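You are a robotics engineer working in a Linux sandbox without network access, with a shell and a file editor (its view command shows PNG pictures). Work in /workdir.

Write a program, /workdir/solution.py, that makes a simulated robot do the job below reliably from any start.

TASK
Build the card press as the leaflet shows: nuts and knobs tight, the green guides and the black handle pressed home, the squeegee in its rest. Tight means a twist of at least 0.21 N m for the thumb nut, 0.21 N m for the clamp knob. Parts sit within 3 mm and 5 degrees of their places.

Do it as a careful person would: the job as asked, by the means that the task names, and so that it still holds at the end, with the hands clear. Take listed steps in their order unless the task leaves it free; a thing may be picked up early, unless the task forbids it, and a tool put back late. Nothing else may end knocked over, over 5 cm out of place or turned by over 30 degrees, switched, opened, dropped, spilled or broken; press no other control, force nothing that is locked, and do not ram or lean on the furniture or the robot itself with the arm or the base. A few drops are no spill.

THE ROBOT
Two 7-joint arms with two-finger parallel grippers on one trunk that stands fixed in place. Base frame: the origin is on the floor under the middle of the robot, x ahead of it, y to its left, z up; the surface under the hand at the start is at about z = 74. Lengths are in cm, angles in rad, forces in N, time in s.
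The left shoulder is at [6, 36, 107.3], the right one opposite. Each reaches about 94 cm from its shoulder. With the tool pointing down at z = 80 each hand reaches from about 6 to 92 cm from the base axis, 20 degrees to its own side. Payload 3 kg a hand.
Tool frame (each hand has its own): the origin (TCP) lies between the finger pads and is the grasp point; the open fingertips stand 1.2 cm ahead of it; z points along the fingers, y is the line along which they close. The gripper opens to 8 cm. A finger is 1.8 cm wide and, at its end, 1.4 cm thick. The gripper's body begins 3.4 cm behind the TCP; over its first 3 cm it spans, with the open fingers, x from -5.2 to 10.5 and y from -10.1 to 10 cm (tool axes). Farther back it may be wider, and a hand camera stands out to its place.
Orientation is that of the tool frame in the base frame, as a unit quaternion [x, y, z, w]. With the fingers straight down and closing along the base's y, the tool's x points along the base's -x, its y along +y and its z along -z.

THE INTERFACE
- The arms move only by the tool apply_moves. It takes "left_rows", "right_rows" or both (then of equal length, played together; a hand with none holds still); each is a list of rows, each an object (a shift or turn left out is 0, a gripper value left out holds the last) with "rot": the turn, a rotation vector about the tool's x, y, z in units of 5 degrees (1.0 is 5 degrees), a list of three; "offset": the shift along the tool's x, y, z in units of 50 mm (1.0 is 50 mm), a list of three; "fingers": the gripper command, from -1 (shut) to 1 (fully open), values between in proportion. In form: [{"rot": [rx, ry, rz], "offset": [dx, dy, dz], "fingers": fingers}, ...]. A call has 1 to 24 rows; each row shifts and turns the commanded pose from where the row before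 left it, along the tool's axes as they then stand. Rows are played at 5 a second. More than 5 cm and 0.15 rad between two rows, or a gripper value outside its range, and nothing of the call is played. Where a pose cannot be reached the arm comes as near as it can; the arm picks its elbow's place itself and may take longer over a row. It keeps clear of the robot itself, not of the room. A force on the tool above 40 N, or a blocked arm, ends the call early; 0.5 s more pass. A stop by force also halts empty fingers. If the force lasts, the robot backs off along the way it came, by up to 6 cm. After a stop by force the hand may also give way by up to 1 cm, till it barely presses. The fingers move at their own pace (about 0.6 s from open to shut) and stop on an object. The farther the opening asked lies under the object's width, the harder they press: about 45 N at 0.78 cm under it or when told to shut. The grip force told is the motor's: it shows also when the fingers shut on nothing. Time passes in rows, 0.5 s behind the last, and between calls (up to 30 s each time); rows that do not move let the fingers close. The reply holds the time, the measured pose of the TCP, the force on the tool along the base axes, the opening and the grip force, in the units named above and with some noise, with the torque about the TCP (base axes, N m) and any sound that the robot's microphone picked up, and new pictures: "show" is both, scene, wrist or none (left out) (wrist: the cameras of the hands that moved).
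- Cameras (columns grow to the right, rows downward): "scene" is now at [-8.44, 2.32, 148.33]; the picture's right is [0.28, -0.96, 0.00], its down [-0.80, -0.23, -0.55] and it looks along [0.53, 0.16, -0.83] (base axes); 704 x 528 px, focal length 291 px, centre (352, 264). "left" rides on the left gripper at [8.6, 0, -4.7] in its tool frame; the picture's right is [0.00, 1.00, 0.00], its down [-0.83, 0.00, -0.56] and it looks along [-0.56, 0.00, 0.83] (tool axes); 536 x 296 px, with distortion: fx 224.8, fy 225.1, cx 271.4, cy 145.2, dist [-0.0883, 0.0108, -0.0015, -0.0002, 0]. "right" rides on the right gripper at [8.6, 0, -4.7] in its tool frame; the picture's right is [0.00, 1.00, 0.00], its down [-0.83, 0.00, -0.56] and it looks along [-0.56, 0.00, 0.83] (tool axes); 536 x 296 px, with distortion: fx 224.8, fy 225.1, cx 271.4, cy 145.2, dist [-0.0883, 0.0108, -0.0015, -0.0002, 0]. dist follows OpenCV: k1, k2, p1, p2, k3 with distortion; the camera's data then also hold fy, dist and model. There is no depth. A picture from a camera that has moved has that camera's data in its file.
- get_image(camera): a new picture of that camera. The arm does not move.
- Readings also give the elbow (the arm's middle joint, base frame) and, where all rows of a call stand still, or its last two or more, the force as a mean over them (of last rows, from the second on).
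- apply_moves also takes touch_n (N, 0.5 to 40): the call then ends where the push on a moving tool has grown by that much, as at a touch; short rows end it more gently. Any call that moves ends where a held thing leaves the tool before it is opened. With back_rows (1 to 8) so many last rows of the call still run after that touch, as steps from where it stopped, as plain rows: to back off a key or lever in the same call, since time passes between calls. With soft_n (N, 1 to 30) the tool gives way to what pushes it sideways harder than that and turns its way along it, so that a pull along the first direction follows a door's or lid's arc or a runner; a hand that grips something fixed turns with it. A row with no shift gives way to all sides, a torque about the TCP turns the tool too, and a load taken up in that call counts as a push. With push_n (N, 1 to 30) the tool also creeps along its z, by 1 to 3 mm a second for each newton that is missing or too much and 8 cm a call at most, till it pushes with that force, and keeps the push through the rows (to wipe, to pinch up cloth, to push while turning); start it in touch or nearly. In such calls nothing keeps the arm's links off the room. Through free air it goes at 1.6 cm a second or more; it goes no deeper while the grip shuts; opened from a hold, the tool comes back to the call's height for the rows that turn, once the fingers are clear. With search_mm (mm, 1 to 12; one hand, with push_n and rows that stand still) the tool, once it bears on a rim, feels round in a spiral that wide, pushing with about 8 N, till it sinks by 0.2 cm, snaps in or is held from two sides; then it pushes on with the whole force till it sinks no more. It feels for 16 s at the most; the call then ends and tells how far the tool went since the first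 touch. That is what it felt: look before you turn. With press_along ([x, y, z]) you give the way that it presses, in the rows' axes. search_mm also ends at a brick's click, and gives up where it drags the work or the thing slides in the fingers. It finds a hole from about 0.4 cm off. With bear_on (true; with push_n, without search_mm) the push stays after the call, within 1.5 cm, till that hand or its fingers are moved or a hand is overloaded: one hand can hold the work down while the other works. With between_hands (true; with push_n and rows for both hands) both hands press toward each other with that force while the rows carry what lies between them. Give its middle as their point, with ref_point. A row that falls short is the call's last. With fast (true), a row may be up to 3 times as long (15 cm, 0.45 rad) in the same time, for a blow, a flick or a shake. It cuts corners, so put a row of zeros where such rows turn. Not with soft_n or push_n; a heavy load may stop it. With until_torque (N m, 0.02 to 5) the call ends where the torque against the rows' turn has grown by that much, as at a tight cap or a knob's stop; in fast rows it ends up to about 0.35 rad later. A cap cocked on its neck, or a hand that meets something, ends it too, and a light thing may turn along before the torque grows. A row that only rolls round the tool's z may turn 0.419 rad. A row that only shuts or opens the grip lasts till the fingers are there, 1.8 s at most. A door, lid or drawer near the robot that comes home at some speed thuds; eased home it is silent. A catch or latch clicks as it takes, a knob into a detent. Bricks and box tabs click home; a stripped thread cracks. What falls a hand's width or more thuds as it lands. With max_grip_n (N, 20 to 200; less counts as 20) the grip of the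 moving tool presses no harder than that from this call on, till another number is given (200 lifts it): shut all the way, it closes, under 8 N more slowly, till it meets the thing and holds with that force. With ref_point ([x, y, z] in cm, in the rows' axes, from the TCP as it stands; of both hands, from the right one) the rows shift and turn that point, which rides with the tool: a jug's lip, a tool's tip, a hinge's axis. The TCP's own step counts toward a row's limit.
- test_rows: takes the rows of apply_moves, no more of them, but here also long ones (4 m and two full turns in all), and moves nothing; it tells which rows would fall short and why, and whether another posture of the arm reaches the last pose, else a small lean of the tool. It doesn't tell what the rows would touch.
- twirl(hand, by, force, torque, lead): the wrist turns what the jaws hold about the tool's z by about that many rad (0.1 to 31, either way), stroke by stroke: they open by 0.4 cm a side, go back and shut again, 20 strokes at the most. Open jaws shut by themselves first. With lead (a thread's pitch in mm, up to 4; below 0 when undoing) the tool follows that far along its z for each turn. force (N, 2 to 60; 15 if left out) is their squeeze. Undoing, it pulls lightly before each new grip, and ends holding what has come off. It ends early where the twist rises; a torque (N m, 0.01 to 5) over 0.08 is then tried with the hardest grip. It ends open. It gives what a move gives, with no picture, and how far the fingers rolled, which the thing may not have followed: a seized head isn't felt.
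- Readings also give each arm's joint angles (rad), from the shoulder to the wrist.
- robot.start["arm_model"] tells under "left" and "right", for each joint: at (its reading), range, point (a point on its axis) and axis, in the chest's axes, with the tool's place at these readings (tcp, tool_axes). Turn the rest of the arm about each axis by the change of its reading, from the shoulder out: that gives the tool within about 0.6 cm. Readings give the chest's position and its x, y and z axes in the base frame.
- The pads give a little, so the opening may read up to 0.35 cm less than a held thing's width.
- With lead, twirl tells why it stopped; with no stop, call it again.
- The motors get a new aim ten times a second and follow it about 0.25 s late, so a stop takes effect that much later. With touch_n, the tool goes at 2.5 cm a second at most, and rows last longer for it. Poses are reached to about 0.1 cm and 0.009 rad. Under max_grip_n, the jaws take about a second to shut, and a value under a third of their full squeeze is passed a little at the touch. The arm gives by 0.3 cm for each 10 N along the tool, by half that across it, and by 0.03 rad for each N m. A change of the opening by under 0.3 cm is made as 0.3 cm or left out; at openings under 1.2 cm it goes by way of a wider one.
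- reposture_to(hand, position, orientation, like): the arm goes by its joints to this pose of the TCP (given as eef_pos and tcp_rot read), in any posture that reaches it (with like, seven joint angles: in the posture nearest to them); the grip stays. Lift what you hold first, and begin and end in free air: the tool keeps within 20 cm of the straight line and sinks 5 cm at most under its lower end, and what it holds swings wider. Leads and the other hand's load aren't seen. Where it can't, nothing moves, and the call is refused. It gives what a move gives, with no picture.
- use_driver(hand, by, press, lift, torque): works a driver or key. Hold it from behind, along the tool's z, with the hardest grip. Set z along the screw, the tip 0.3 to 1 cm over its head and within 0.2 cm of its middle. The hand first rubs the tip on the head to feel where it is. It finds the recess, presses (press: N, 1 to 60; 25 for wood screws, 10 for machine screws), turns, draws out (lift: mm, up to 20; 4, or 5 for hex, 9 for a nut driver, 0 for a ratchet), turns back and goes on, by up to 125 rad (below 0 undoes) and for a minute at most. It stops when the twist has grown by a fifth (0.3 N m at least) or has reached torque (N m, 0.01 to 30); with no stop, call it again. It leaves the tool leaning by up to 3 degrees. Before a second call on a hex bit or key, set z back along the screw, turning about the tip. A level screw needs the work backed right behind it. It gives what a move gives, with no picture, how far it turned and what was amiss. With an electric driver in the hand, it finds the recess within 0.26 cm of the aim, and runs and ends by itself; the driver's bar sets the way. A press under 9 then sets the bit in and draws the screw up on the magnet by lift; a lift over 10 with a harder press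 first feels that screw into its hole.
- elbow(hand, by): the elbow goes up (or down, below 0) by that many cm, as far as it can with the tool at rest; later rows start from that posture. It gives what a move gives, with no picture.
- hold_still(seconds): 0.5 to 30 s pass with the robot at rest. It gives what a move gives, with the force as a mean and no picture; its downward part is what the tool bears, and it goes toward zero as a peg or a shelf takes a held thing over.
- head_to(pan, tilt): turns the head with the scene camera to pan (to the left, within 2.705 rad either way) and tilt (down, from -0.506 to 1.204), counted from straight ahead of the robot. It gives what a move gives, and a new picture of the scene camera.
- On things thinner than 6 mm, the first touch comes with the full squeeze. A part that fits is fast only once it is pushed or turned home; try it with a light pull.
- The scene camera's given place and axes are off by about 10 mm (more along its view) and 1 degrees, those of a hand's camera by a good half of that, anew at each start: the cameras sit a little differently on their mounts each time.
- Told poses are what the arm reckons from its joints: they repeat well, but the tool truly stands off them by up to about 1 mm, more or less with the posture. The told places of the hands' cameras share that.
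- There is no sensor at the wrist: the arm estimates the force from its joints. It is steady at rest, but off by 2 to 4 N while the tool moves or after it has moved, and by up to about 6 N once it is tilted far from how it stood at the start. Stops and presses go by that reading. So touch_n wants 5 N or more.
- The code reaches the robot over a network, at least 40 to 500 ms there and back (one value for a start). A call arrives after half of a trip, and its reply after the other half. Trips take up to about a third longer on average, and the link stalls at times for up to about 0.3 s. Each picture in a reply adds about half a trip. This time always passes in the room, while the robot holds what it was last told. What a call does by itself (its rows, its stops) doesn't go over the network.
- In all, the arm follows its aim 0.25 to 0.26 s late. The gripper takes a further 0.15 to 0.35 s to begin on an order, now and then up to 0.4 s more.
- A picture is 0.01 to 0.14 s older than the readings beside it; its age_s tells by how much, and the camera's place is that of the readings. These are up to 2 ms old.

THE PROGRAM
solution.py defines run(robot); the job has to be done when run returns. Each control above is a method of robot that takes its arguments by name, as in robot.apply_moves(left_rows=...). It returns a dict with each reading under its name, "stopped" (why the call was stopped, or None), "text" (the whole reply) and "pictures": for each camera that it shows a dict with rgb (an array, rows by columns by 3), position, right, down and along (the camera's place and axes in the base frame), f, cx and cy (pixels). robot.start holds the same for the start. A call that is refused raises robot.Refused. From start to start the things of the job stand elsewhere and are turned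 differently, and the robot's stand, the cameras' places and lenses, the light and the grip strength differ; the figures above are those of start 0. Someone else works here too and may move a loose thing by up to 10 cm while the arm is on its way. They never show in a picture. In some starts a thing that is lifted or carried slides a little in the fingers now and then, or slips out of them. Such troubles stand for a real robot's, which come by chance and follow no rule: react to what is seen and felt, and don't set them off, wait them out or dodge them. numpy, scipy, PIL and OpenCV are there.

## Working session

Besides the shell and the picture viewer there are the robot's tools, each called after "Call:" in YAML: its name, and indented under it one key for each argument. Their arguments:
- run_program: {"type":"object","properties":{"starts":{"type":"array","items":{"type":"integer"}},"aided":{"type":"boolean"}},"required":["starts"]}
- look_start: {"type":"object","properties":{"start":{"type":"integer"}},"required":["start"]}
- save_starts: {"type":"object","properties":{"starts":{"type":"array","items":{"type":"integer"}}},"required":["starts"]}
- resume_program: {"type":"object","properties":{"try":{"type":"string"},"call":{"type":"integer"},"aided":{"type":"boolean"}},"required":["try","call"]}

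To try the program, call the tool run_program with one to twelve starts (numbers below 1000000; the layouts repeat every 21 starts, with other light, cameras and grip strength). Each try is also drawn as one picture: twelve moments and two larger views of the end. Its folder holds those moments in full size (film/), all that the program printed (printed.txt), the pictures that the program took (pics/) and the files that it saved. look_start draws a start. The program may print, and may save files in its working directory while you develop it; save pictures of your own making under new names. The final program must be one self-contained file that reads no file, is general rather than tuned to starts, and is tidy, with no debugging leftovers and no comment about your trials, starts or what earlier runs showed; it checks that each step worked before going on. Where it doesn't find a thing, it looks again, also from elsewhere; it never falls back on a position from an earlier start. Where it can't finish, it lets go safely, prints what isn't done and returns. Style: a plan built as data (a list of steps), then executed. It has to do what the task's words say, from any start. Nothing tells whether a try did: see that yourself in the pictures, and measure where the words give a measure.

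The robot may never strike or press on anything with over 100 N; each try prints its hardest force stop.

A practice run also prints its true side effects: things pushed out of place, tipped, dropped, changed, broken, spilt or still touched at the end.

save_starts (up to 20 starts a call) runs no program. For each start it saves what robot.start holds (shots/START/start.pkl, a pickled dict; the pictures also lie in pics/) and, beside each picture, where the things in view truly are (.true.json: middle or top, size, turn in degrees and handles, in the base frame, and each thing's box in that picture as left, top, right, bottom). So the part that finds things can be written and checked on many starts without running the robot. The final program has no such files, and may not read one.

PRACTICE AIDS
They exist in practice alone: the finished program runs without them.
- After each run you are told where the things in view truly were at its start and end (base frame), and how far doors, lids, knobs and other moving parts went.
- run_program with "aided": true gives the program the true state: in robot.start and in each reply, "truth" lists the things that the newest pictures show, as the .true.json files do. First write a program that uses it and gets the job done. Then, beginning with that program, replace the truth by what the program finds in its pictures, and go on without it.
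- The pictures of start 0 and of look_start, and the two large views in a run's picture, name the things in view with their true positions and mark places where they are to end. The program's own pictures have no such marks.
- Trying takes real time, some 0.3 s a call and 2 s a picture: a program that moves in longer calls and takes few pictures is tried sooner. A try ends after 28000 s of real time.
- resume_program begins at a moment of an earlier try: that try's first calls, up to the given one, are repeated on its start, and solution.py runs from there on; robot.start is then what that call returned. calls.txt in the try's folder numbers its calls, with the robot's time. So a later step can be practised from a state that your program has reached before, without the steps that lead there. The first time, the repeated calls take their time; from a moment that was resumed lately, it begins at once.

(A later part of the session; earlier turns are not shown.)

```bash
cd /workdir && sed -n 1,520p solution.py
```

```text
"""Build the card press as its leaflet shows.

Lengths are in cm, angles in degrees unless said otherwise, and a pose is a 4 x 4 matrix.
Every part is a model of convex solids whose edges are fitted to the hand cameras' pictures.
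"""
import itertools
import re
from contextlib import suppress
from dataclasses import dataclass
from functools import cached_property

import cv2
import numpy as np
from scipy import ndimage
from scipy.spatial.transform import Rotation

X, Y, Z = np.eye(3)
HANDS = ("left", "right")


class Setback(Exception):
    """A step did not work this time."""


# ---------------------------------------------------------------- geometry

def unit(v):
    v = np.asarray(v, float)
    return v / (np.linalg.norm(v, axis=-1, keepdims=True) + 1e-12)


def length(v):
    return np.linalg.norm(v, axis=-1)


def turn(vector):
    """The rotation matrix of a rotation vector."""
    return Rotation.from_rotvec(vector, degrees=True).as_matrix()


def turn_vector(rot):
    return Rotation.from_matrix(rot[..., :3, :3]).as_rotvec(degrees=True)


def angle(a, b):
    return np.degrees(np.arccos(np.clip((unit(a) * unit(b)).sum(-1), -1, 1)))


def swing(a, b):
    """The least rotation that takes direction a to direction b."""
    axis = np.cross(unit(a), unit(b))
    if length(axis) < 1e-9:
        axis = np.cross(a, [0.3, 0.5, 0.8])
    return turn(unit(axis) * angle(a, b))


def heading(v):
    return np.degrees(np.arctan2(v[..., 1], v[..., 0]))


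def wrap(degrees):
    return (degrees + 180) % 360 - 180


def pose(at=(0, 0, 0), rot=np.eye(3)):
    matrix = np.eye(4)
    matrix[:3, :3], matrix[:3, 3] = rot[:3, :3], at
    return matrix


def inverse(matrix):
    return np.linalg.inv(matrix)


def carry(matrix, points):
    return np.asarray(points, float) @ matrix[:3, :3].T + matrix[:3, 3]


def shifted(poses, by):
    moved = np.array(poses)
    moved[..., :3, 3] += by
    return moved


def nudged(matrix, step):
    """The pose shifted and turned along its own axes; step holds cm, then degrees."""
    return matrix @ pose(step[:3], turn(step[3:]))


def difference(a, b):
    """The step that nudges pose a to pose b."""
    between = inverse(a) @ b
    return np.r_[between[:3, 3], turn_vector(between)]


class Solid:
    """A convex body through a stack of rings, each with the same number of corners."""

    def __init__(self, rings):
        self.rings = rings = np.array(rings, float)
        self.corners = rings.reshape(-1, 3)
        self.centre = self.corners.mean(0)
        self.radius = length(self.corners - self.centre).max()
        onward = np.roll(rings, -1, 1)
        sides = unit(np.cross(onward[1:] - rings[:-1], rings[1:] - onward[:-1]))
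        self.sides = sides * np.sign((sides * (rings[1:] - self.centre)).sum(-1))[..., None]
        ends = rings[[0, -1]]
        caps = unit(np.cross(ends[:, 1] - ends[:, 0], ends[:, 2] - ends[:, 0]))
        self.caps = caps * np.sign((caps * (ends[:, 0] - self.centre)).sum(-1))[:, None]
        self.normals = np.vstack([self.sides.reshape(-1, 3), self.caps])
        self.offsets = (self.normals * np.vstack([rings[1:].reshape(-1, 3), ends[:, 0]])).sum(1)

    def moved(self, matrix):
        return Solid(carry(matrix, self.rings))

    def gap(self, points):
        """How far the points lie outside at least; below zero inside."""
        return (points @ self.normals.T - self.offsets).max(-1)

    def hides(self, points, eye, grow=-0.02):
        """Which of the points the body hides from the eye."""
        start = points @ self.normals.T - self.offsets - grow
        rate = (eye - points) @ self.normals.T
        rate = np.where(abs(rate) < 1e-9, 1e-9, rate)
        share = -start / rate
        enter = np.where(rate < 0, share, 0).max(1, initial=0)
        leave = np.where(rate > 0, share, 1).min(1, initial=1)
        return enter < leave

    def roof(self, points, up):
        """Where points inside come to the surface when they are lifted."""
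        facing = self.normals @ up > 0.01
        lifts = (self.offsets - points @ self.normals.T)[:, facing] / (self.normals[facing] @ up)
        return points + up * lifts.min(1, keepdims=True)

    def edges(self):
        """For every edge: its two ends and the normals of its two faces."""
        rings, count = self.rings, self.rings.shape[1]
        faces = np.concatenate([np.tile(self.caps[0], (1, count, 1)), self.sides,
                                np.tile(self.caps[1], (1, count, 1))])
        around = np.stack([rings, np.roll(rings, -1, 1), faces[:-1], faces[1:]], 2)
        along = np.stack([rings[:-1], rings[1:], self.sides, np.roll(self.sides, 1, 1)], 2)
        return np.vstack([around.reshape(-1, 4, 3), along.reshape(-1, 4, 3)])

    @cached_property
    def shape(self):
        return Shape([self], spacing=0.17)

    def skin(self, spacing):
        """Points spread over the surface."""
        def between(a, b):
            return np.linspace(a, b, 2 + int(length(a - b).max() / spacing))
        rings = np.concatenate(between(self.rings, np.roll(self.rings, -1, 1))[:-1], 1)
        stack = [rings[0] * 0 + rings[0].mean(0), *rings, rings[-1] * 0 + rings[-1].mean(0)]
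        points = np.vstack([self.corners] + [between(a, b).reshape(-1, 3)
                                             for a, b in zip(stack, stack[1:])])
        return points[np.unique(np.round(points / spacing * 1.3), axis=0, return_index=True)[1]]


def oblong(xs, ys, z):
    return [[xs[0], ys[0], z], [xs[1], ys[0], z], [xs[1], ys[1], z], [xs[0], ys[1], z]]


def box(xs, ys, zs):
    return Solid([oblong(xs, ys, z) for z in zs])


def bevelled(xs, ys, zs, bevel=0.11):
    return Solid([oblong((xs[0] + cut, xs[1] - cut), (ys[0] + cut, ys[1] - cut), z)
                  for z, cut in ((zs[0], bevel), (zs[0] + bevel, 0), (zs[1] - bevel, 0), (zs[1], bevel))])


def circle(radius, z, sides=24):
    around = np.arange(sides) * 2 * np.pi / sides
    return np.stack([radius * np.cos(around), radius * np.sin(around), np.full(sides, z)], 1)


def lathed(profile, at=(0, 0, 0), axis=Z, sides=24):
    """A round body from (height, radius) pairs."""
    return Solid(carry(pose(at, swing(Z, axis)), [circle(r, z, sides) for z, r in profile]))


def outline(points, normal=Z):
    """A closed line on a face, in the form of edges."""
    points = np.asarray(points, float)
    normals = np.tile(normal, (len(points), 1))
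    return np.stack([points, np.roll(points, -1, 0), normals, normals], 1)


def rim(at, radius, normal=Z):
    return outline(circle(radius, 0, 16) + at, normal)


class Shape:
    """Solids and the lines on their faces, with points along all edges.
    stress(x, y, z) gives more weight to small details that tell which way round the shape lies."""

    def __init__(self, solids, marks=(), spacing=0.27, stress=lambda x, y, z: 0):
        self.solids = solids
        self.corners = np.vstack([solid.corners for solid in solids])
        self.radius = length(self.corners).max()
        groups = [solid.edges() for solid in solids] + list(marks)
        edges = np.vstack(groups)
        owner = np.repeat(np.arange(len(groups)), [len(group) for group in groups])
        span = edges[:, 1] - edges[:, 0]
        counts = 1 + (length(span) / spacing).astype(int)
        index = np.repeat(np.arange(len(edges)), counts)
        share = np.concatenate([(np.arange(n) + 0.5) / n for n in counts])
        points = edges[index, 0] + span[index] * share[:, None]
        free = np.ones(len(points), bool)
        for number, solid in enumerate(solids):
            free &= (solid.gap(points) > 0.01) | (owner[index] == number)
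        free |= owner[index] >= len(solids)
        index = index[free]
        self.points, self.tangents = points[free], unit(span[index])
        self.faces = edges[index, 2:]
        self.weights = length(span[index]) / counts[index] / spacing * (1 + stress(*self.points.T))
        self.marked = owner[index] >= len(solids)
        self.crosswise = abs(self.tangents[:, np.ptp(self.corners, axis=0).argmax()]) < 0.9
        self.sharp = self.marked | (angle(self.faces[:, 0], self.faces[:, 1]) > 60)

    def seen_from(self, eye):
        """The numbers of the edge points that show from the eye."""
        facing = (self.faces * unit(eye - self.points)[:, None]).sum(-1)
        contour = (facing[:, 0] > 0) != (facing[:, 1] > 0)
        index = np.flatnonzero(contour | self.sharp & (facing.min(1) > 0.12))
        for solid in self.solids:
            index = index[~solid.hides(self.points[index], eye)]
        return index


# ---------------------------------------------------------------- the kit
# The base's frame lies in the middle of its top, with x toward the hinge.

TABLE_HEIGHT = 74.0
MAT_TOP, TABLE_TOP = -2.02, -2.9
SIDES = (-1, 1)
GUIDE_HOLES = np.array([[-5.5, 9.8, 0], [-9.7, 5.5, 0], [-9.7, -5.5, 0], [-5.5, -9.8, 0]])


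def pin(at, radius, top):
    return lathed([(0, radius), (top - at[2] - 0.14, radius), (top - at[2], radius - 0.1)], at)


def slot(at):
    """The four walls of a stand for the squeegee."""
    walls = [box((0.41 * side, 0.88 * side), (-5.58, 5.58), (0, 1.28)) for side in SIDES]
    walls += [box((-0.41, 0.41), (5.12 * side, 5.58 * side), (0, 1.28)) for side in SIDES]
    return [wall.moved(pose(at)) for wall in walls]


BASE = Shape([box((-14.5, 14.5), (-13.5, 13.5), (-1.8, 0)), *slot([-13, 0, 0]),
              *(pin([x, 10.5 * side, 0], 0.39, top) for x, top in ((8.4, 3.15), (12.6, 4.4)) for side in SIDES)],
             [rim(hole, 0.44) for hole in GUIDE_HOLES], spacing=0.6)
TABLE = box((-19.5, 70), (-85, 85), (TABLE_TOP - 3, TABLE_TOP))
MAT = box((-16.5, 16.5), (-43, 43), (TABLE_TOP, MAT_TOP))
RACK = box((-13.9, -11.1), (-39.3, -18.7), (MAT_TOP, MAT_TOP + 1.45))
HOLDER = slot([-13.5, 29, MAT_TOP])
LEAFLET = Solid([[[0, y, 0], [15.2, y, 26.2], [15.2, y, 0]] for y in (-21.2, 21.2)])

BLOCK = Shape([box((-3.18, 3.18), (-1.18, 1.18), (-0.97, -0.1)),
               box((-3.18, -0.56), (-1.18, 1.18), (-0.1, 0.97)),
               box((0.56, 3.18), (-1.18, 1.18), (-0.1, 0.97))],
              [rim([2.1 * end, 0, 0.97 * face], 0.46, Z * face) for end in SIDES for face in SIDES],
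              stress=lambda x, y, z: 2 * (abs(x) < 0.6))
COVER = Shape([box((-3.19, 3.19), (-1.2, 1.2), (-0.41, 0.41))],
              [rim([2.1 * end, 0, 0.41 * face], 0.46, Z * face) for end in SIDES for face in SIDES])
BAR = Shape([box((-8, 8), (-2, 2), (-0.4, 0.4))],
            [rim([5.5 * end, 0, 0.4 * face], 0.38, Z * face) for end in SIDES for face in SIDES])
NUT = Shape([lathed([(-0.5, 1.38), (0.5, 1.38)]), lathed([(-1, 0.82), (-0.5, 0.82)])],
            [rim(0.5 * Z, 0.44), rim(-Z, 0.44, -Z)])
KNOB = Shape([lathed([(-0.6, 1.4), (0.6, 1.4)], sides=7), lathed([(-1.2, 0.75), (-0.6, 0.75)])],
             [rim(0.6 * Z, 0.32), rim(-1.2 * Z, 0.32, -Z)])
GUIDE = Shape([lathed([(-0.2, 1.29), (0.2, 1.29)]), lathed([(0.2, 0.7), (1.4, 0.7), (2, 0.5)]),
               lathed([(-1.3, 0.29), (-1.15, 0.38), (-0.2, 0.38)])], spacing=0.2)
HANDLE = Shape([lathed([(-0.6, 1.08), (-0.45, 1.2), (0.45, 1.2), (0.6, 1.08)]),
                lathed([(-2, 0.86), (-0.6, 0.86)])], [rim(-2 * Z, 0.38, -Z)], spacing=0.2)
BEAM = Shape([box((-2, 2), (-9.1, 9.1), (-0.8, 1)), box((-4.2, -2), (-9.1, 9.1), (-1, -0.6))]
             + [lathed([(0, 0.45), (2.55, 0.45)], [1.3, 9.1 * side, 0.5], Y * side) for side in SIDES]
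             + [pin([-1.3, 5.5 * side, 1], 0.3, 3.4) for side in SIDES], spacing=0.4)
SCREEN = Shape([*(bevelled((-6.2, 6.2), ys, (-0.8, 0.8)) for ys in ((7, 9), (-9, -7))),
                *(bevelled(xs, (-9, 9), (-0.8, 0.8)) for xs in ((6, 8), (-8, -6))),
                box((-6.1, 6.1), (-7.1, 7.1), (-0.8, -0.75)), pin([-7, 0, 0.8], 0.39, 1.95)],
               spacing=0.45, stress=lambda x, y, z: 12 * (z > 0.85))
SQUEEGEE = Shape([Solid([oblong((-w, w), (-4.95, 4.95), z) for z, w in ((-2, 0.76), (1.95, 0.76))]),
                  box((-0.3, 0.3), (-4.95, 4.95), (-3.5, -2))], spacing=0.35)


# ---------------------------------------------------------------- the hand, in the tool's frame

DOWN = np.diag([-1.0, 1.0, -1.0])
PALM = [Solid([oblong((-2, 2), (-10.2, 10.2), -3.4), oblong((-3.1, 3.1), (-10.4, 10.4), -11)]),
        box((-5.3, -2), (-2.1, 2.1), (-8.2, -4.2)),
        Solid([[[7.2, y, -5.9], [9.1, y, -4.5], [11.3, y, -7], [9.5, y, -8.4]] for y in (-1.7, 1.7)]),
        Solid([[[2, y, -8.5], [8, y, -6.5], [8, y, -8], [2, y, -10.2]] for y in (-0.6, 0.6)]),
        box((-3.8, 3.8), (-10, 10), (-15.5, -11)),
        lathed([(-30, 4.7), (-11, 4.7)], sides=12)]


def finger_solids(width, grow=0.0):
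    solids = []
    for side in SIDES:
        def ring(x, inner, outer, z):
            ys = (side * (width / 2 + inner - grow), side * (width / 2 + outer + grow))
            return oblong((-x - grow, x + grow), ys, z)
        solids += [Solid([ring(0.9, 0, 1.4, 1.2 + grow), ring(0.9, 0, 1.5, -0.6 - grow)]),
                   Solid([ring(0.9, 0.9, 1.5, -0.6), ring(1, 1.5, 2.6, -2.3)]),
                   Solid([ring(1.05, 0.8, 2.6, -2.2 + grow), ring(1.05, 0.8, 2.7, -3.4)])]
    return solids


PALM_POINTS = np.vstack([solid.skin(spacing) for solid, spacing in zip(PALM, (1.5, 1, 1, 2, 3, 3))])
FINGER_POINTS = np.vstack([solid.skin(0.55) for solid in finger_solids(0.002)]).astype(np.float32)


def finger_points(width):
    """Points on both fingers, for one opening or for an array of them."""
    return FINGER_POINTS + np.multiply.outer(np.float32(width) / 2, np.float32(np.sign(FINGER_POINTS) * Y))


def tool_turn(yaw, pitch=0.0):
    """The tool pointing down, leaned about its closing line and then turned about the vertical."""
    return turn(Z * yaw) @ turn(Y * pitch) @ DOWN


# ---------------------------------------------------------------- the parts

ANY_PITCH, SOME_PITCH = range(-180, 180, 10), range(-50, 51, 10)


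@dataclass
class Hold:
    """A family of grasps: at these points of a part, closing along these lines, with the point so far
    ahead of the TCP, and with the tool pitched about the closing line."""
    points: list
    lines: list
    width: float
    depths: tuple
    pitches: range
    cost: float = 0


@dataclass(eq=False)
class Kind:
    """A sort of part. painted: the solids that have its colour; fold: how many turns about z look alike;
    lies: its directions that may point up when it lies loose; twins: turns after which it looks nearly
    the same; axial: it is put in with the first of its holds, along its axis; slack: how far off its
    lie it may be let go."""
    name: str
    shape: Shape
    colour: str
    painted: list
    fold: int
    lies: list
    holds: list
    twins: list = ()
    two_sided: bool = False
    axial: bool = False
    slack: float = 0

    def __post_init__(self):
        shape = self.shape
        self.vivid = self.colour in ("blue", "red", "yellow", "green")
        self.painted = [shape.solids[k] for k in self.painted]
        self.paint = np.vstack([0.2 * solid.centre + 0.8 * solid.skin(shape.radius / 6) for solid in self.painted])
        self.skin = np.vstack([solid.skin(max(0.4, shape.radius / 12)) for solid in shape.solids])
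        self.middle = (shape.corners.min(0) + shape.corners.max(0)) / 2
        self.hold_points = np.unique(np.round([point for hold in self.holds for point in hold.points]), axis=0)
        self.lengthwise = np.ptp(shape.corners, axis=0).argmax()
        self.symmetries = np.array([pose(rot=turn(Z * spin * 360 / self.fold) @ turn(X * 180 * flip))
                                    for spin in range(self.fold) for flip in range(1 + self.two_sided)])
        self.rests = [self.grounded(pose(rot=swing(up, Z))) for up in self.lies]
        self.ups = np.vstack([self.symmetries[:, :3, :3] @ up for up in self.lies])
        spiral = np.arange(300) + 0.5
        leans = turn(np.outer(137.5 * spiral, Z)) @ turn(np.outer(np.degrees(np.arccos(1 - spiral / 150)), Y))
        self.turns = (leans[:, None] @ turn(np.outer(np.arange(0, 360 / self.fold - 7, 15), Z))).reshape(-1, 3, 3)
        self.grasps, self.widths, self.costs, self.fitting = map(np.array, zip(*self.list_grasps()))

    def lookalikes(self, at):
        """Poses that are easily taken for this one."""
        turns = [turn(twin) for twin in self.twins] + [turn(180 * at[2, :3])] * (self.fold != 2)
        return [at @ pose(self.middle, rot) @ pose(-self.middle) for rot in turns]

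    def tumbled(self, at):
        """This pose rolled about the part's length or, for a round part, tipped over to every side."""
        along, middle = at[:3, self.lengthwise], carry(at, self.middle)
        tips = circle(80, 0, 6) if self.axial else np.outer((-60, -30, 30, 60), along)
        return [pose(middle, turn(tip)) @ pose(-middle) @ at for tip in tips]

    def levelled(self, at):
        """The part tipped from this pose into the nearest way in which it can lie."""
        ups = self.ups @ at[:3, :3].T
        return pose(at[:3, 3], swing(ups[ups[:, 2].argmax()], Z) @ at[:3, :3])

    def grounded(self, at):
        """The part lowered from this pose to a floor at height zero."""
        return shifted(at, -Z * carry(at, self.shape.corners)[:, 2].min())

    def list_grasps(self):
        """For each grasp: the tool in the part's frame, its width and cost, and if it can put the part in."""
        for hold in self.holds:
            fingers = finger_points(hold.width + 0.1)
            for point, line, depth, pitch in itertools.product(hold.points, hold.lines, hold.depths, hold.pitches):
                rot = (swing(Y, line) if line[2] else turn(Z * (heading(line) - 90))) @ tool_turn(0, pitch)
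                tool = pose(point - depth * rot[:, 2], rot)
                skin, tips = carry(inverse(tool), self.skin), carry(tool, fingers)
                if (self.shape.radius < 3 or all(solid.gap(skin).min() > 0.3 for solid in PALM[:3])) \
                        and all(solid.gap(tips).min() > 0.02 for solid in self.shape.solids):
                    yield (tool, hold.width, hold.cost + 3 * abs(depth - hold.depths[0]),
                           not self.axial or hold is self.holds[0])

    def tools(self, at):
        """The tool poses of all grasps of the part at this pose, by grasp and by symmetry."""
        if self.fold > 12 and abs(at[2, 2]) < 0.999:
            at = at @ pose(rot=turn(Z * heading(at[2, :3])))
        return at @ self.symmetries @ self.grasps[:, None]


def leaning(degrees):
    return turn(Y * degrees) @ Z


MIDDLE = [(0, 0, 0)]
KINDS = {kind.name: kind for kind in (
    Kind("screen", SCREEN, "teal", [4], 1, [Z],
         [Hold([(x, y, 0) for x in (-1, 1) for y in (-8, 8)], [Y, -Y], 2, (0.65, 0.95), SOME_PITCH),
          Hold([(7, 0, 0), (-7, -2.5, 0), (-7, 2.5, 0)], [X, -X], 2, (0.65, 0.95), SOME_PITCH, 1)]),
    Kind("beam", BEAM, "black", [0, 1], 1, [Z],
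         [Hold([(0, 0, 0.3)], [X, -X], 4, (0.55, 0.9, 1.25, 1.4), SOME_PITCH),
          Hold([(0, -3, 0.3), (0, 3, 0.3)], [X, -X], 4, (0.55, 0.9), SOME_PITCH, 5)]),
    Kind("bar", BAR, "pale", [0], 2, [Z, Y],
         [Hold(MIDDLE, [Y], 4, (0.9, 1.1), SOME_PITCH),
          Hold([(-3, 0, 0), (3, 0, 0)], [Y], 4, (0.9, 1.1), SOME_PITCH, 4)], two_sided=True),
    Kind("squeegee", SQUEEGEE, "wood", [0], 2, [Z, X, Y],
         [Hold([(0, 0, 1)], [X], 1.6, (0.3,), SOME_PITCH),
          Hold([(0, -3, 0.6), (0, 3, 0.6)], [X], 1.6, (0.6,), SOME_PITCH, 2),
          Hold([(0, -3.3, -0.78), (0, 3.3, -0.78)], [Z, -Z], 5.45, (0.7, 1.2), range(-180, 180, 15), 2)], slack=3),
    Kind("block", BLOCK, "blue", [0, 1, 2], 2, [Z, Y, -Z],
         [Hold(MIDDLE, [Y], 2.4, (0.5, 0.85), ANY_PITCH), Hold(MIDDLE, [X], 6.4, (0.5, 0.85), ANY_PITCH, 1),
          Hold([(-1.9, 0, 0), (1.9, 0, 0)], [Y, Z, -Z], 2.4, (0.85,), range(-180, 180, 15), 3)],
         twins=[180 * X, 90 * X, -90 * X], slack=14),
    Kind("nut", NUT, "yellow", [0, 1], 24, [Z, X, -Z],
         [Hold(MIDDLE, [Y], 2.76, (0.55, 0.8), [0]),
          Hold([(0, 0, 0), (0, 0, -0.45)], [Y], 2.76, (0.5, 0.85), ANY_PITCH, 1)],
         twins=[180 * X], axial=True, slack=14),
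    Kind("knob", KNOB, "red", [0, 1], 7, [Z, X, -Z],
         [Hold([(0.07, 0, 0)], [X, -X], 2.66, (0.45, 0.8), [0]),
          Hold([(0.07, 0, 0), (0.07, 0, -0.4)], [X, -X], 2.66, (0.5, 0.85), ANY_PITCH, 1),
          Hold([(-0.2, 0, 0), (-0.2, 0, -0.4)], [Y, -Y], 2.73, (0.5, 0.85), ANY_PITCH, 1.5)],
         twins=[180 * X], axial=True, slack=14),
    Kind("guide", GUIDE, "green", [0, 1, 2], 24, [leaning(48), leaning(114)],
         [Hold([(0, 0, 1.2)], [Y], 1.38, (0.35,), [0]), Hold(MIDDLE, [Y], 2.58, (0.5, 0.75, 0.92), ANY_PITCH, 1),
          Hold([(0, 0, -1.25)], [Y], 0.76, (0.6,), range(-120, 121, 10), 5)],
         axial=True, slack=8),
    Kind("cover", COVER, "pale", [0], 2, [Z, Y],
         [Hold(MIDDLE, [Y], 2.4, (0.9, 1.1), SOME_PITCH), Hold(MIDDLE, [X], 6.4, (0.9, 1.1, 1.4), ANY_PITCH, 1),
          Hold([(-2, 0, 0), (2, 0, 0)], [Y], 2.4, (0.9, 1.1), SOME_PITCH, 3)], two_sided=True, slack=40),
    Kind("handle", HANDLE, "black", [0, 1], 24, [Z, leaning(78), -Z],
         [Hold(MIDDLE, [Y], 2.4, (0.3,), [0]), Hold(MIDDLE, [Y], 2.4, (0.4, 0.8), ANY_PITCH, 1)],
         twins=[180 * X], axial=True, slack=10))}


# ---------------------------------------------------------------- pictures

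def camera_pose(picture):
    axes = np.stack([picture[name] for name in ("right", "down", "along")], 1)
    return pose(picture["position"], Rotation.from_matrix(axes).as_matrix())


class View:
    """A picture with the pose of its camera, and the solids of the hand that took it."""

    def __init__(self, picture, correction=np.eye(4), hand_solids=(), white=None):
        self.told = camera_pose(picture)
        self.pose = self.told @ correction
        self.hand_solids = list(hand_solids)
        self.focal = np.array([picture["f"], picture.get("fy", picture["f"])])
        self.middle = np.array([picture["cx"], picture["cy"]])
        self.dist = np.array(picture.get("dist", np.zeros(5)), float)
        self.rgb = cv2.GaussianBlur(np.asarray(picture["rgb"], np.float32), (0, 0), 0.6)
        self.size = np.array(self.rgb.shape[1::-1])
        self.white = white
        self.labels, self.known = {}, (None, None)

    @property
    def eye(self):
        return self.pose[:3, 3]

    def project(self, points):
        local = (points - self.eye) @ self.pose[:3, :3]
        flat = np.clip(local[..., :2] / np.maximum(local[..., 2:], 0.05), -3, 3)
        x, y = flat[..., 0], flat[..., 1]
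        k1, k2, p1, p2 = self.dist[:4]
        square = x * x + y * y
        gain = 1 + k1 * square + k2 * square ** 2
        bent = np.stack([x * gain + 2 * p1 * x * y + p2 * (square + 2 * x * x),
                         y * gain + 2 * p2 * x * y + p1 * (square + 2 * y * y)], -1)
        return bent * self.focal + self.middle

    def rays(self, pixels):
        flat = (np.reshape(pixels, (-1, 1, 2)) - self.middle) / self.focal
        flat = cv2.undistortPoints(flat, np.eye(3), self.dist)[:, 0]
        return unit(np.c_[flat, np.ones(len(flat))] @ self.pose[:3, :3].T)

    def at_height(self, pixels, z):
        rays = self.rays(pixels)
        return self.eye + rays * (z - self.eye[2]) / np.minimum(rays[:, 2:], -0.01)

    def shows(self, points, others=()):
        """Which points are in the picture and hidden neither by the hand nor by other solids."""
        pixels = self.project(points)
        shown = ((pixels > 2) & (pixels < self.size - 3)).all(1)
        if shown.any():
            middle = points[shown].mean(0)
            spread, sight = length(points[shown] - middle).max(), self.eye - middle
            for solid in [*self.hand_solids, *others]:
                along = np.clip((solid.centre - middle) @ sight / (sight @ sight), 0, 1)
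                if length(middle + along * sight - solid.centre) < solid.radius + spread:
                    shown[shown] = ~solid.hides(points[shown], self.eye)
        return shown
```

```bash
cd /workdir && sed -n 520,960p solution.py
```

```text
        return shown

    def sample(self, pixels, image=None, method=cv2.INTER_CUBIC):
        return cv2.remap(self.rgb if image is None else image, np.asarray(pixels, np.float32), None,
                         method, borderMode=cv2.BORDER_REPLICATE)

    def colours(self, points, others=()):
        """The colours of those of the points that show."""
        return self.sample(self.project(points)[None])[0][self.shows(points, others)]

    def balanced(self, rgb):
        """Colours in shares of white. Where a warm colour is overexposed, its red is made up."""
        red, green, blue = np.moveaxis(rgb / self.white, -1, 0)
        clipped = (rgb[..., 0] > 249) & (blue < 0.92 * green)
        return np.stack([np.maximum(red, 1.25 * green * clipped), green, blue], -1)

    def unexplained(self, solids):
        """A mask of the pixels that lie on no edge of these solids."""
        if self.known[0] is not solids:
            mask = np.ones(self.size[::-1], np.uint8)
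            for solid in solids:
                points = solid.shape.points[solid.shape.seen_from(self.eye)]
                columns, rows = np.rint(self.project(points[self.shows(points, solids)])).astype(int).T
                mask[rows, columns] = 0
            self.known = solids, cv2.erode(mask, np.ones((5, 5), np.uint8))
        return self.known[1]

    def patches(self, colour):
        """The numbered patches of a colour."""
        if colour not in self.labels:
            mask = (colour_map(colour, self.balanced(self.rgb)) > 0.5).astype(np.uint8)
            self.labels[colour] = cv2.connectedComponents(cv2.medianBlur(mask, 3), ltype=cv2.CV_16U)[1]
        return self.labels[colour]

    @cached_property
    def feather(self):
        """A weight for each pixel that fades at the picture's rim and at the fingers."""
        free = np.pad(np.ones(self.size[::-1] - 2, np.uint8), 1)
        for solid in self.hand_solids:
            cv2.fillConvexPoly(free, cv2.convexHull(self.project(solid.corners).astype(np.int32)), 0)
        return np.clip((cv2.distanceTransform(free, cv2.DIST_L2, 3) - 3) / 25, 0, 1)[..., None] ** 2


class Trace:
    """The edge points of a shape in one view, each matched to the nearest clear edge there."""

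    def __init__(self, view, shape, at, reach, others=()):
        self.view = view
        index = shape.seen_from(carry(inverse(at), view.eye))
        shown = view.shows(carry(at, shape.points[index]), others)
        self.share = shape.weights[index[shown]].sum() / (shape.weights[index].sum() + 1e-9)
        self.index = index[shown]
        self.points = shape.points[self.index]
        pixels = view.project(carry(at, self.points))
        run = view.project(carry(at, self.points + 0.01 * shape.tangents[self.index])) - pixels
        self.normals = unit(run)[:, ::-1] * [1, -1]
        self.extent = shape.weights[self.index] * np.minimum(length(run) / 0.12, 1)
        self.targets, self.weights, self.support = pixels, self.extent, self.extent
        if len(pixels):
            self.match(pixels, unit(run), reach)

    def match(self, pixels, tangents, reach):
        steps = np.arange(-reach - 1, reach + 1.01, 0.5)
        line = pixels[:, None] + steps[:, None] * self.normals[:, None]
        before, after = (self.view.sample(line + side * tangents[:, None]) for side in (-0.6, 0.6))
        colours = (before + after) / 2
        across = length(colours[:, 2:] - colours[:, :-2])
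        along = length(after - before)[:, 1:-1] / 1.2
        steps = steps[1:-1]
        contrast = across / (3 + 0.05 * colours[:, 1:-1].mean(-1))
        clear = contrast ** 2 / (1 + contrast ** 2) * (across / (np.hypot(across, along) + 1e-6)) ** 6
        peaks = np.zeros(across.shape, bool)
        peaks[:, 1:-1] = (across[:, 1:-1] >= across[:, :-2]) & (across[:, 1:-1] > across[:, 2:])
        merit = peaks * clear * contrast ** 0.3 * np.exp(-(steps / reach) ** 2)
        rows, best = np.arange(len(pixels)), np.clip(merit.argmax(1), 1, len(steps) - 2)
        low, top, high = (across[rows, best + k] for k in (-1, 0, 1))
        found = steps[best] + np.clip(0.25 * (high - low) / (2 * top - low - high + 1e-6), -0.3, 0.3)
        self.targets = pixels + found[:, None] * self.normals
        self.weights = self.extent * (peaks * clear)[rows, best]
        self.support = self.weights * np.exp(-(found / 1.1) ** 2)

    def misses(self, at):
        """How many pixels each point lies off its edge, with the shape at this pose."""
        return ((self.view.project(carry(at, self.points)) - self.targets) * self.normals).sum(1)


def robust_step(misses, weights, scale, pull, spread):
    """The step that best cancels misses(step); a prior of that spread draws it toward pull."""
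    count = len(pull)
    now = misses(np.zeros(count))
    slope = np.stack([(misses(0.01 * axis) - now) / 0.01 for axis in np.eye(count)], 1)
    prior, step = 1 / np.square(spread), np.zeros(count)
    for width in (2 * scale, scale, scale):
        weighted = slope.T * weights / (1 + ((now + slope @ step) / width) ** 2) ** 2
        step = np.linalg.solve(weighted @ slope + np.diag(prior), prior * pull - weighted @ now)
    return step


def fit(shape, start, views, reaches=(5, 4, 3, 2, 1.5), spread=(2, 20), others=(), within=np.eye(4)):
    """The pose near the start at which the shape's edges meet those in the views. With a pose of the
    shape within a frame, the start and the spread are those of that frame."""
    at, spread = start, np.repeat(spread, 6 // len(spread))
    for reach in reaches if views else ():
        traces = [Trace(view, shape, at @ within, reach, others) for view in views]

        def misses(step):
            moved = nudged(at, step) @ within
            return np.concatenate([trace.misses(moved) for trace in traces])
        weights = np.concatenate([trace.weights for trace in traces])
        at = nudged(at, robust_step(misses, weights, 0.6 * reach, difference(at, start), spread))
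    return at @ within


def edge_score(shape, at, views, others=(), own=False):
    """The share of the shape's visible edges that the views bear out; long edges alone count little.
    With own, edges that the other solids account for do not count."""
    traces = [Trace(view, shape, at, 1.5, others) for view in views]
    if max((trace.share for trace in traces), default=0) < 0.1:
        return 0.0
    support, extent, crosswise = np.hstack([
        np.array([trace.support, trace.extent, shape.crosswise[trace.index]])
        * (trace.view.sample(trace.targets[None], trace.view.unexplained(others)) if own else 1)
        for trace in traces if len(trace.index)])
    return min(support.sum() / (extent.sum() + 1), 1.5 * (support @ crosswise + 2) / (extent @ crosswise + 3))


# ---------------------------------------------------------------- finding things in pictures

def ramp(value, zero, one):
    return np.clip((value - zero) / (one - zero), 0, 1)


def colour_map(name, rgb):
    """How well each pixel fits the named colour, from 0 to 1; rgb is in shares of the base's white."""
    logs = np.log(np.maximum(rgb, 0) + 0.02)
    red, blue, light = logs[..., 0] - logs[..., 1], logs[..., 2] - logs[..., 1], rgb[..., 1]
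    grey = [(red + blue, -0.08, 0), (blue, -0.08, -0.02), (blue, 0.3, 0.2), (red, 0.15, 0.08)]
    rules = {"blue": [(blue, 0.2, 0.5)],
             "red": [(red + 0.6 * blue, 0.25, 0.55)],
             "yellow": [(blue, -0.4, -0.7), (red, -0.15, 0), (red + 0.25 * blue, 0.25, 0.15)],
             "green": [(red, -0.2, -0.45), (blue, -0.18, -0.32)],
             "teal": [(red, -0.2, -0.3), (blue, -0.25, -0.15), (blue, 0.15, 0.05)],
             "wood": [(red + 0.45 * blue, 0.02, 0.05), (blue, -0.03, -0.1)],
             "pale": grey + [(light, 0.3, 0.45)],
             "black": grey + [(light, 0.7, 0.5)]}[name]
    return np.maximum(np.min([ramp(*rule) for rule in rules], 0), ramp(light, 0.22, 0.16) * (name == "black"))


def level_points(xs, ys, z):
    return np.stack([*np.meshgrid(xs, ys, indexing="ij"), np.full((len(xs), len(ys)), z)], -1)


def peaks(image, count, apart):
    """The rows and columns of the highest local peaks."""
    spots = np.argwhere((image >= cv2.dilate(image, np.ones((apart, apart), np.uint8))) & (image > 0))
    return spots[np.argsort(-image[tuple(spots.T)])[:count]]


def best_match(image, xs, ys, z, half, pattern, yaws):
    """How well and where on a level picture a pattern fits best; pattern(x, y) is its brightness."""
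    cell = xs[1] - xs[0]
    rows, columns = (round(side / cell) for side in half)
    grid = level_points(np.arange(-rows, rows + 1), np.arange(-columns, columns + 1), 0) * cell
    best = -1, None
    for yaw in yaws:
        template = pattern(*np.moveaxis(grid @ turn(Z * yaw), -1, 0)[:2]).astype(np.float32)
        _, match, _, (column, row) = cv2.minMaxLoc(cv2.matchTemplate(image, template, cv2.TM_CCOEFF_NORMED))
        if match > best[0]:
            best = match, pose([xs[row + rows], ys[column + columns], z], turn(Z * yaw))
    return best


class Overview:
    """Views of the table, blended into pictures from straight above for any height. Earlier views
    from the same places tell what is new."""

    CELL = 0.2

    def __init__(self, views, middle, earlier=()):
        self.views, self.levels = views, {}
        self.xs, self.ys = middle[0] + np.arange(-26, 40, self.CELL), middle[1] + np.arange(-62, 62, self.CELL)
        self.earlier = Overview(earlier, middle) if earlier else None

    def blend(self, z, picture):
        """The views as if all they show were at this height; picture(view) has three channels."""
        size = len(self.ys), len(self.xs)
        points = cv2.resize(level_points(self.xs, self.ys, round(z * 2) / 2), (size[0] // 3, size[1] // 3))
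        total = np.zeros((*size[::-1], 4), np.float32)
        for view in self.views:
            near = (1 + (length(points[..., :2] - view.eye[:2]) / 12) ** 2) ** -5
            pixels = cv2.resize(view.project(points).astype(np.float32), size)
            weighted = np.dstack([picture(view) * view.feather, view.feather]).astype(np.float32)
            total += view.sample(pixels, weighted, cv2.INTER_LINEAR) * cv2.resize(np.float32(near), size)[..., None]
        return total[..., :3] / (total[..., 3:] + 1e-12)

    def level(self, z):
        if round(z * 2) not in self.levels:
            self.levels[round(z * 2)] = self.blend(z, lambda view: view.balanced(view.rgb))
        return self.levels[round(z * 2)]

    def news(self, z):
        """A weight that is low where nothing has changed."""
        if not self.earlier:
            return np.ones((len(self.xs), len(self.ys)), np.float32)
        change = length(np.log(self.level(z) + 0.08) - np.log(self.earlier.level(z) + 0.08))
        change = cv2.dilate(cv2.erode(change, np.ones((3, 3))), np.ones((9, 9)))
        return 0.3 + 0.7 * ramp(change, 0.12, 0.25)

    def nearest(self, spot):
        views = [view for view in self.views if view.shows(spot[None])[0]]
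        return sorted(views, key=lambda view: length(view.eye - spot))[:5]

    def spot(self, row, column, z):
        return np.array([self.xs[row], self.ys[column], z])

    def colour_spots(self, kind, z, free, count):
        """The middles of the largest patches of a part's colour."""
        shade = colour_map(kind.colour, self.level(z)) * self.news(z) * free(level_points(self.xs, self.ys, z))
        shade = cv2.morphologyEx(shade.astype(np.float32), cv2.MORPH_OPEN, np.ones((3, 3)))
        shade = cv2.GaussianBlur(shade, (0, 0), 0.55 * kind.shape.radius / self.CELL)
        return [self.spot(*peak, z) for peak in peaks(shade - 0.04, count, 11)]

    def outline_guesses(self, kind, floor, free, count, known):
        """Poses on a floor of this height at which the part's outline and colour fit best, leaving the
        edges of some known solids aside."""
        guesses = []
        for rest in kind.rests:
            top = floor + np.median(carry(rest, kind.shape.points[kind.shape.seen_from(500 * rest[2, :3])])[:, 2])
            picture = self.level(top)
            slopes = [cv2.Sobel(picture, cv2.CV_32F, 1 - k, k) / (0.15 + 0.25 * picture) for k in (1, 0)]
            field = np.dstack([(slopes[0] ** 2 - slopes[1] ** 2).sum(2), 2 * (slopes[0] * slopes[1]).sum(2)])
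            field = cv2.GaussianBlur(field / (1 + length(field)[..., None]), (0, 0), 0.6)
            field *= self.blend(top, lambda view: np.dstack([view.unexplained(known)] * 3))[..., :2] ** 3
            field = np.dstack([field, colour_map(kind.colour, picture)]) * self.news(top)[..., None]
            step = min(12, 40 / kind.shape.radius)
            yaws = np.arange(0, 360 / (kind.fold if abs(rest[2, 2]) > 0.99 else 1), step)
            poses = [pose(rot=turn(Z * yaw)) @ rest for yaw in yaws]
            margin = int(kind.shape.radius / self.CELL) + 6
            field = np.pad(field, ((margin, margin), (margin, margin), (0, 0)))
            best = which = 0
            for number, at in enumerate(poses):
                match = cv2.matchTemplate(field, self.stencil(kind, at, margin), cv2.TM_CCORR)
                best, which = np.maximum(best, match), np.where(match > best, number, which)
            guesses += [(best[row, column], shifted(poses[which[row, column]], self.spot(row, column, floor)))
                        for row, column in peaks(best * free(level_points(self.xs, self.ys, top)), count, 11)]
        guesses.sort(key=lambda guess: -guess[0])
        return [at for _, at in guesses[:count + 2]]

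    def stencil(self, kind, at, margin):
        """What the part looks like from above: the directions of its edges, and where its colour is."""
        shape, stencil = kind.shape, np.zeros((2 * margin + 1, 2 * margin + 1, 3), np.float32)

        def cells(points):
            return np.rint(carry(at, points)[:, :2] / self.CELL + margin).astype(np.int32)
        index = shape.seen_from(carry(inverse(at), 500 * Z))
        tangents = shape.tangents[index] @ at[:2, :3].T
        weights = shape.weights[index] * length(tangents) * (1 + shape.crosswise[index])
        double = 2 * np.radians(heading(tangents) + 90)
        np.add.at(stencil, tuple(cells(shape.points[index]).T),
                  np.c_[np.cos(double), np.sin(double), 0 * double] * (weights / weights.sum())[:, None])
        inside = np.zeros(stencil.shape[:2], np.uint8)
        for solid in kind.painted:
            cv2.fillConvexPoly(inside, cv2.convexHull(cells(solid.corners)[:, ::-1].copy()), 1)
        around = cv2.dilate(inside, np.ones((9, 9), np.uint8)) - cv2.dilate(inside, np.ones((3, 3), np.uint8))
        stencil[..., 2] = inside / inside.sum() - 0.7 * around / around.sum()
        return stencil


def tangent_planes(kind, spot, view, others):
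    """Planes through the eye that touch the patch of a part's colour at the spot: normals and offsets."""
    middle = view.project(spot)
    reach = 1.35 * kind.shape.radius * view.focal[0] / abs((spot - view.eye) @ view.pose[:3, 2])
    labels = view.patches(kind.colour)
    pixels = np.argwhere(labels)[:, ::-1]
    pixels = pixels[length(pixels - middle) < reach]
    owners = labels[pixels[:, 1], pixels[:, 0]]
    central = owners[length(pixels - middle) < 0.6 * reach]
    if len(central) < 15:
        return []
    pixels = pixels[owners == np.bincount(central).argmax()]
    ways = circle(1, 0, 20)[:, :2]
    touch = pixels[(pixels @ ways.T).argmax(0)] + 0.3 * ways
    normals = unit(np.cross(view.rays(touch), view.rays(touch + ways[:, ::-1] * [1, -1])))
    beyond = view.eye + view.rays(touch + 2 * ways) * (length(spot - view.eye) - 1)
    return np.c_[normals, normals @ view.eye][view.shows(beyond, others)]


def hull_guesses(kind, spot, views, others):
    """Poses at which the part's hull touches the rim of its patch of colour in every view."""
    planes = np.array([plane for view in views for plane in tangent_planes(kind, spot, view, others)])
    if len(planes) < 12:
        return []
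    normals = planes[:, :3]
    gaps = planes[:, 3] - normals @ spot - ((normals @ kind.turns) @ kind.shape.corners.T).max(-1)
    weights = np.ones(gaps.shape)
    for _ in range(4):
        weighted = normals.T * weights[:, None]
        shifts = np.linalg.solve(weighted @ normals + 0.02 * np.eye(3), weighted @ gaps[..., None])[..., 0]
        weights = 1 / (1 + ((gaps - shifts @ normals.T) / 0.12) ** 2)
    resting, guesses = (kind.turns[:, 2] @ kind.ups.T).max(1) > 0.98, []
    for allowed, count in ((resting, 4), (~resting, 2)):
        cost = np.where(allowed, -np.log(weights).mean(1), np.inf)
        for _ in range(count):
            best = cost.argmin()
            guesses.append(pose(spot + shifts[best], kind.turns[best]))
            cost[angle(kind.turns[:, :, 2], kind.turns[best, :, 2]) < 50] = np.inf
    return guesses


def colour_score(kind, at, views, others=()):
    """The share of the part's visible painted surface that has its colour. Bare metal looks pale only
    on top: its sides mirror the mat."""
    points = carry(at, kind.painted[0].roof(kind.paint, at[2, :3]) if kind.colour == "pale" else kind.paint)
    shades = [colour_map(kind.colour, view.balanced(view.colours(points, others))) for view in views]
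    return sum(map(np.sum, shades)) / (sum(map(len, shades)) + 1)


def rating(kind, at, views, others=()):
    """How well the views bear out a part at this pose, from 0 to 1."""
    colour = ramp(colour_score(kind, at, views, others), 0, 0.65)
    return colour and colour * edge_score(kind.shape, at, views, others, own=not kind.vivid)


@dataclass(eq=False)
class Part:
    """One part of the kit. seated: the step that has put it in its place; placings: how often it has been
    put there; drags: the shifts by which it has been dragged."""
    kind: Kind
    pose: np.ndarray = None
    last_seen: np.ndarray = None
    seated: object = None
    placings: int = 0
    drags: tuple = ()

    def forget(self):
        self.pose, self.last_seen = None, self.pose

    def solids(self):
        return [solid.moved(self.pose) for solid in self.kind.shape.solids]


class Scene:
    """Where the fixtures and the parts are. A part that is held, or not found yet, has no pose."""

    def __init__(self):
        self.parts = []

    def set_fixtures(self, mat, leaflet):
        """The mat has the frame in which the base first stands."""
        self.mat, self.leaflet = mat, leaflet
        self.table = mat[2, 3] + TABLE_TOP
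        self.floors = [TABLE.moved(mat), MAT.moved(mat)]
        self.set_base(mat)

    def set_base(self, base):
        """Move the base with all that is seated on it."""
        for part in self.parts:
            if part.seated:
                part.pose = base @ inverse(self.base) @ part.pose
        self.base = base
        self.fixtures = ([solid.moved(self.mat) for solid in (RACK, *HOLDER)]
                         + [solid.moved(base) for solid in BASE.solids] + [LEAFLET.moved(self.leaflet)])
        self.ground = HeightMap(self.floors + self.fixtures)
        self.mapped = [], self.ground

    def part_solids(self, without=None):
        return [solid for part in self.parts if part is not without and part.pose is not None
                for solid in part.solids()]

    def solids(self, without=None):
        return self.fixtures + self.part_solids(without)

    def heights(self, without=None):
        state = [part.pose.tobytes() for part in self.parts if part is not without and part.pose is not None]
        if state != self.mapped[0]:
            self.mapped = state, HeightMap(self.part_solids(without), self.ground)
        return self.mapped[1]

    def over_base(self, points, margin):
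        return BASE.solids[0].gap(carry(inverse(self.base), points) * [1, 1, 0]) < margin

    def free_spots(self, radius, off_base):
        """Some level spots with room around them, spread over the mat and the base."""
        heights = self.heights()
        grid = carry(self.mat, level_points(np.arange(-10, 13, 2), np.arange(-40, 41, 2), 0).reshape(-1, 3))
        disc = np.vstack([circle(r, 0, 36) for r in np.linspace(0, radius + 2, 20)])
        tops = heights.height(grid[:, None] + disc, 0.45)
        grid[:, 2] = tops.max(1)
        holes = length(grid[:, None] - carry(self.base, GUIDE_HOLES)).min(1)
        grid = grid[(np.ptp(tops, axis=1) < 0.1) & (grid[:, 2] < self.ground.height(grid) + 0.1)
                    & (holes > 3.5) & ~(off_base & self.over_base(grid, 1))]
        crowding = np.maximum(0, heights.height(grid[:, None] + 2.2 * disc) - grid[:, 2:]).mean(1)
        spots = []
        for spot in grid[np.argsort(crowding + abs(grid[:, 1]) / 200)]:
            if all(length(spot - other) > 7 for other in spots):
                spots.append(spot)
        return spots[:16]

    def find_leaflet(self, overview):
        """The leaflet stands behind the base; its white lower edge shows on the wood."""
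        pale = colour_map("pale", overview.level(self.table))
        pale[overview.xs < self.base[0, 3] + 15.5] = 0
        match, rough = best_match(pale, overview.xs, overview.ys, self.table, (5, 25),
                                  lambda x, y: (abs(y) < 21.2) * (x > 0) * np.where(x < 1.5, 1, 0.6), range(-20, 21))
        if match > 0.4:
            self.set_fixtures(self.base, fit(Shape([LEAFLET], spacing=1), rough, overview.views, (6, 4, 3, 2),
                                             (1, 1, 1e-3, 1e-3, 1e-3, 3), self.fixtures[:-1]))

    def plausibility(self, kind, at, others):
        """1 for a pose at which the part rests on something; less where it floats or sinks in."""
        skin = carry(at, kind.skin)
        near = [solid for solid in others if length(solid.centre - at[:3, 3]) < solid.radius + kind.shape.radius]
        gaps = [solid.gap(skin).min() for solid in self.floors + near]
        sunk = min(gaps[:2] if kind.vivid else gaps)
        return min(np.interp(min(gaps), (0.2, 0.55), (1, 0.5)), np.interp(-sunk, (0.2, 0.55, 0.8), (1, 0.5, 0.2)))

    def settled(self, kind, at):
        """The nearest pose in which the part would rest on level ground."""
        at = kind.levelled(at)
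        gap = self.ground.headroom(at[None], kind.skin, 0)[0]
        return shifted(at, -Z * gap * (abs(gap) < 0.8))

    def draped(self, kind, at, heights):
        """The part let down at this spot and tipped so that it lies as low as it can."""
        tips = level_points(range(-42, 43, 6), range(-42, 43, 6), 0).reshape(-1, 3)
        poses = np.array([pose(at[:3, 3], rot) for rot in turn(tips) @ kind.levelled(at)[:3, :3]])
        room = heights.headroom(poses, kind.skin, 0)
        return shifted(poses[room.argmax()], -room.max() * Z)

    def best_fit(self, kind, guesses, views, others):
        """The rating and the pose that fit best, from the guesses and what looks like the best of them."""
        fits = []

        def attempt(guess, reaches=(4, 3, 2, 1.5), level=False):
            spot, lean = pose(guess[:3, 3]), 0.01 if level else 20
            at = fit(kind.shape, spot, views, reaches, (2, 2, 2, lean, lean, 20), others, inverse(spot) @ guess)
            usual = kind.vivid or at[2, 2] > 0.7 or kind.two_sided and at[2, 2] < -0.7
            score = rating(kind, at, views, others) * self.plausibility(kind, at, others)
            fits.append((score * (1 if usual else 0.8) * (1.07 if level else 1), at))
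            fits.sort(key=lambda entry: -entry[0])
        for guess in guesses:
```

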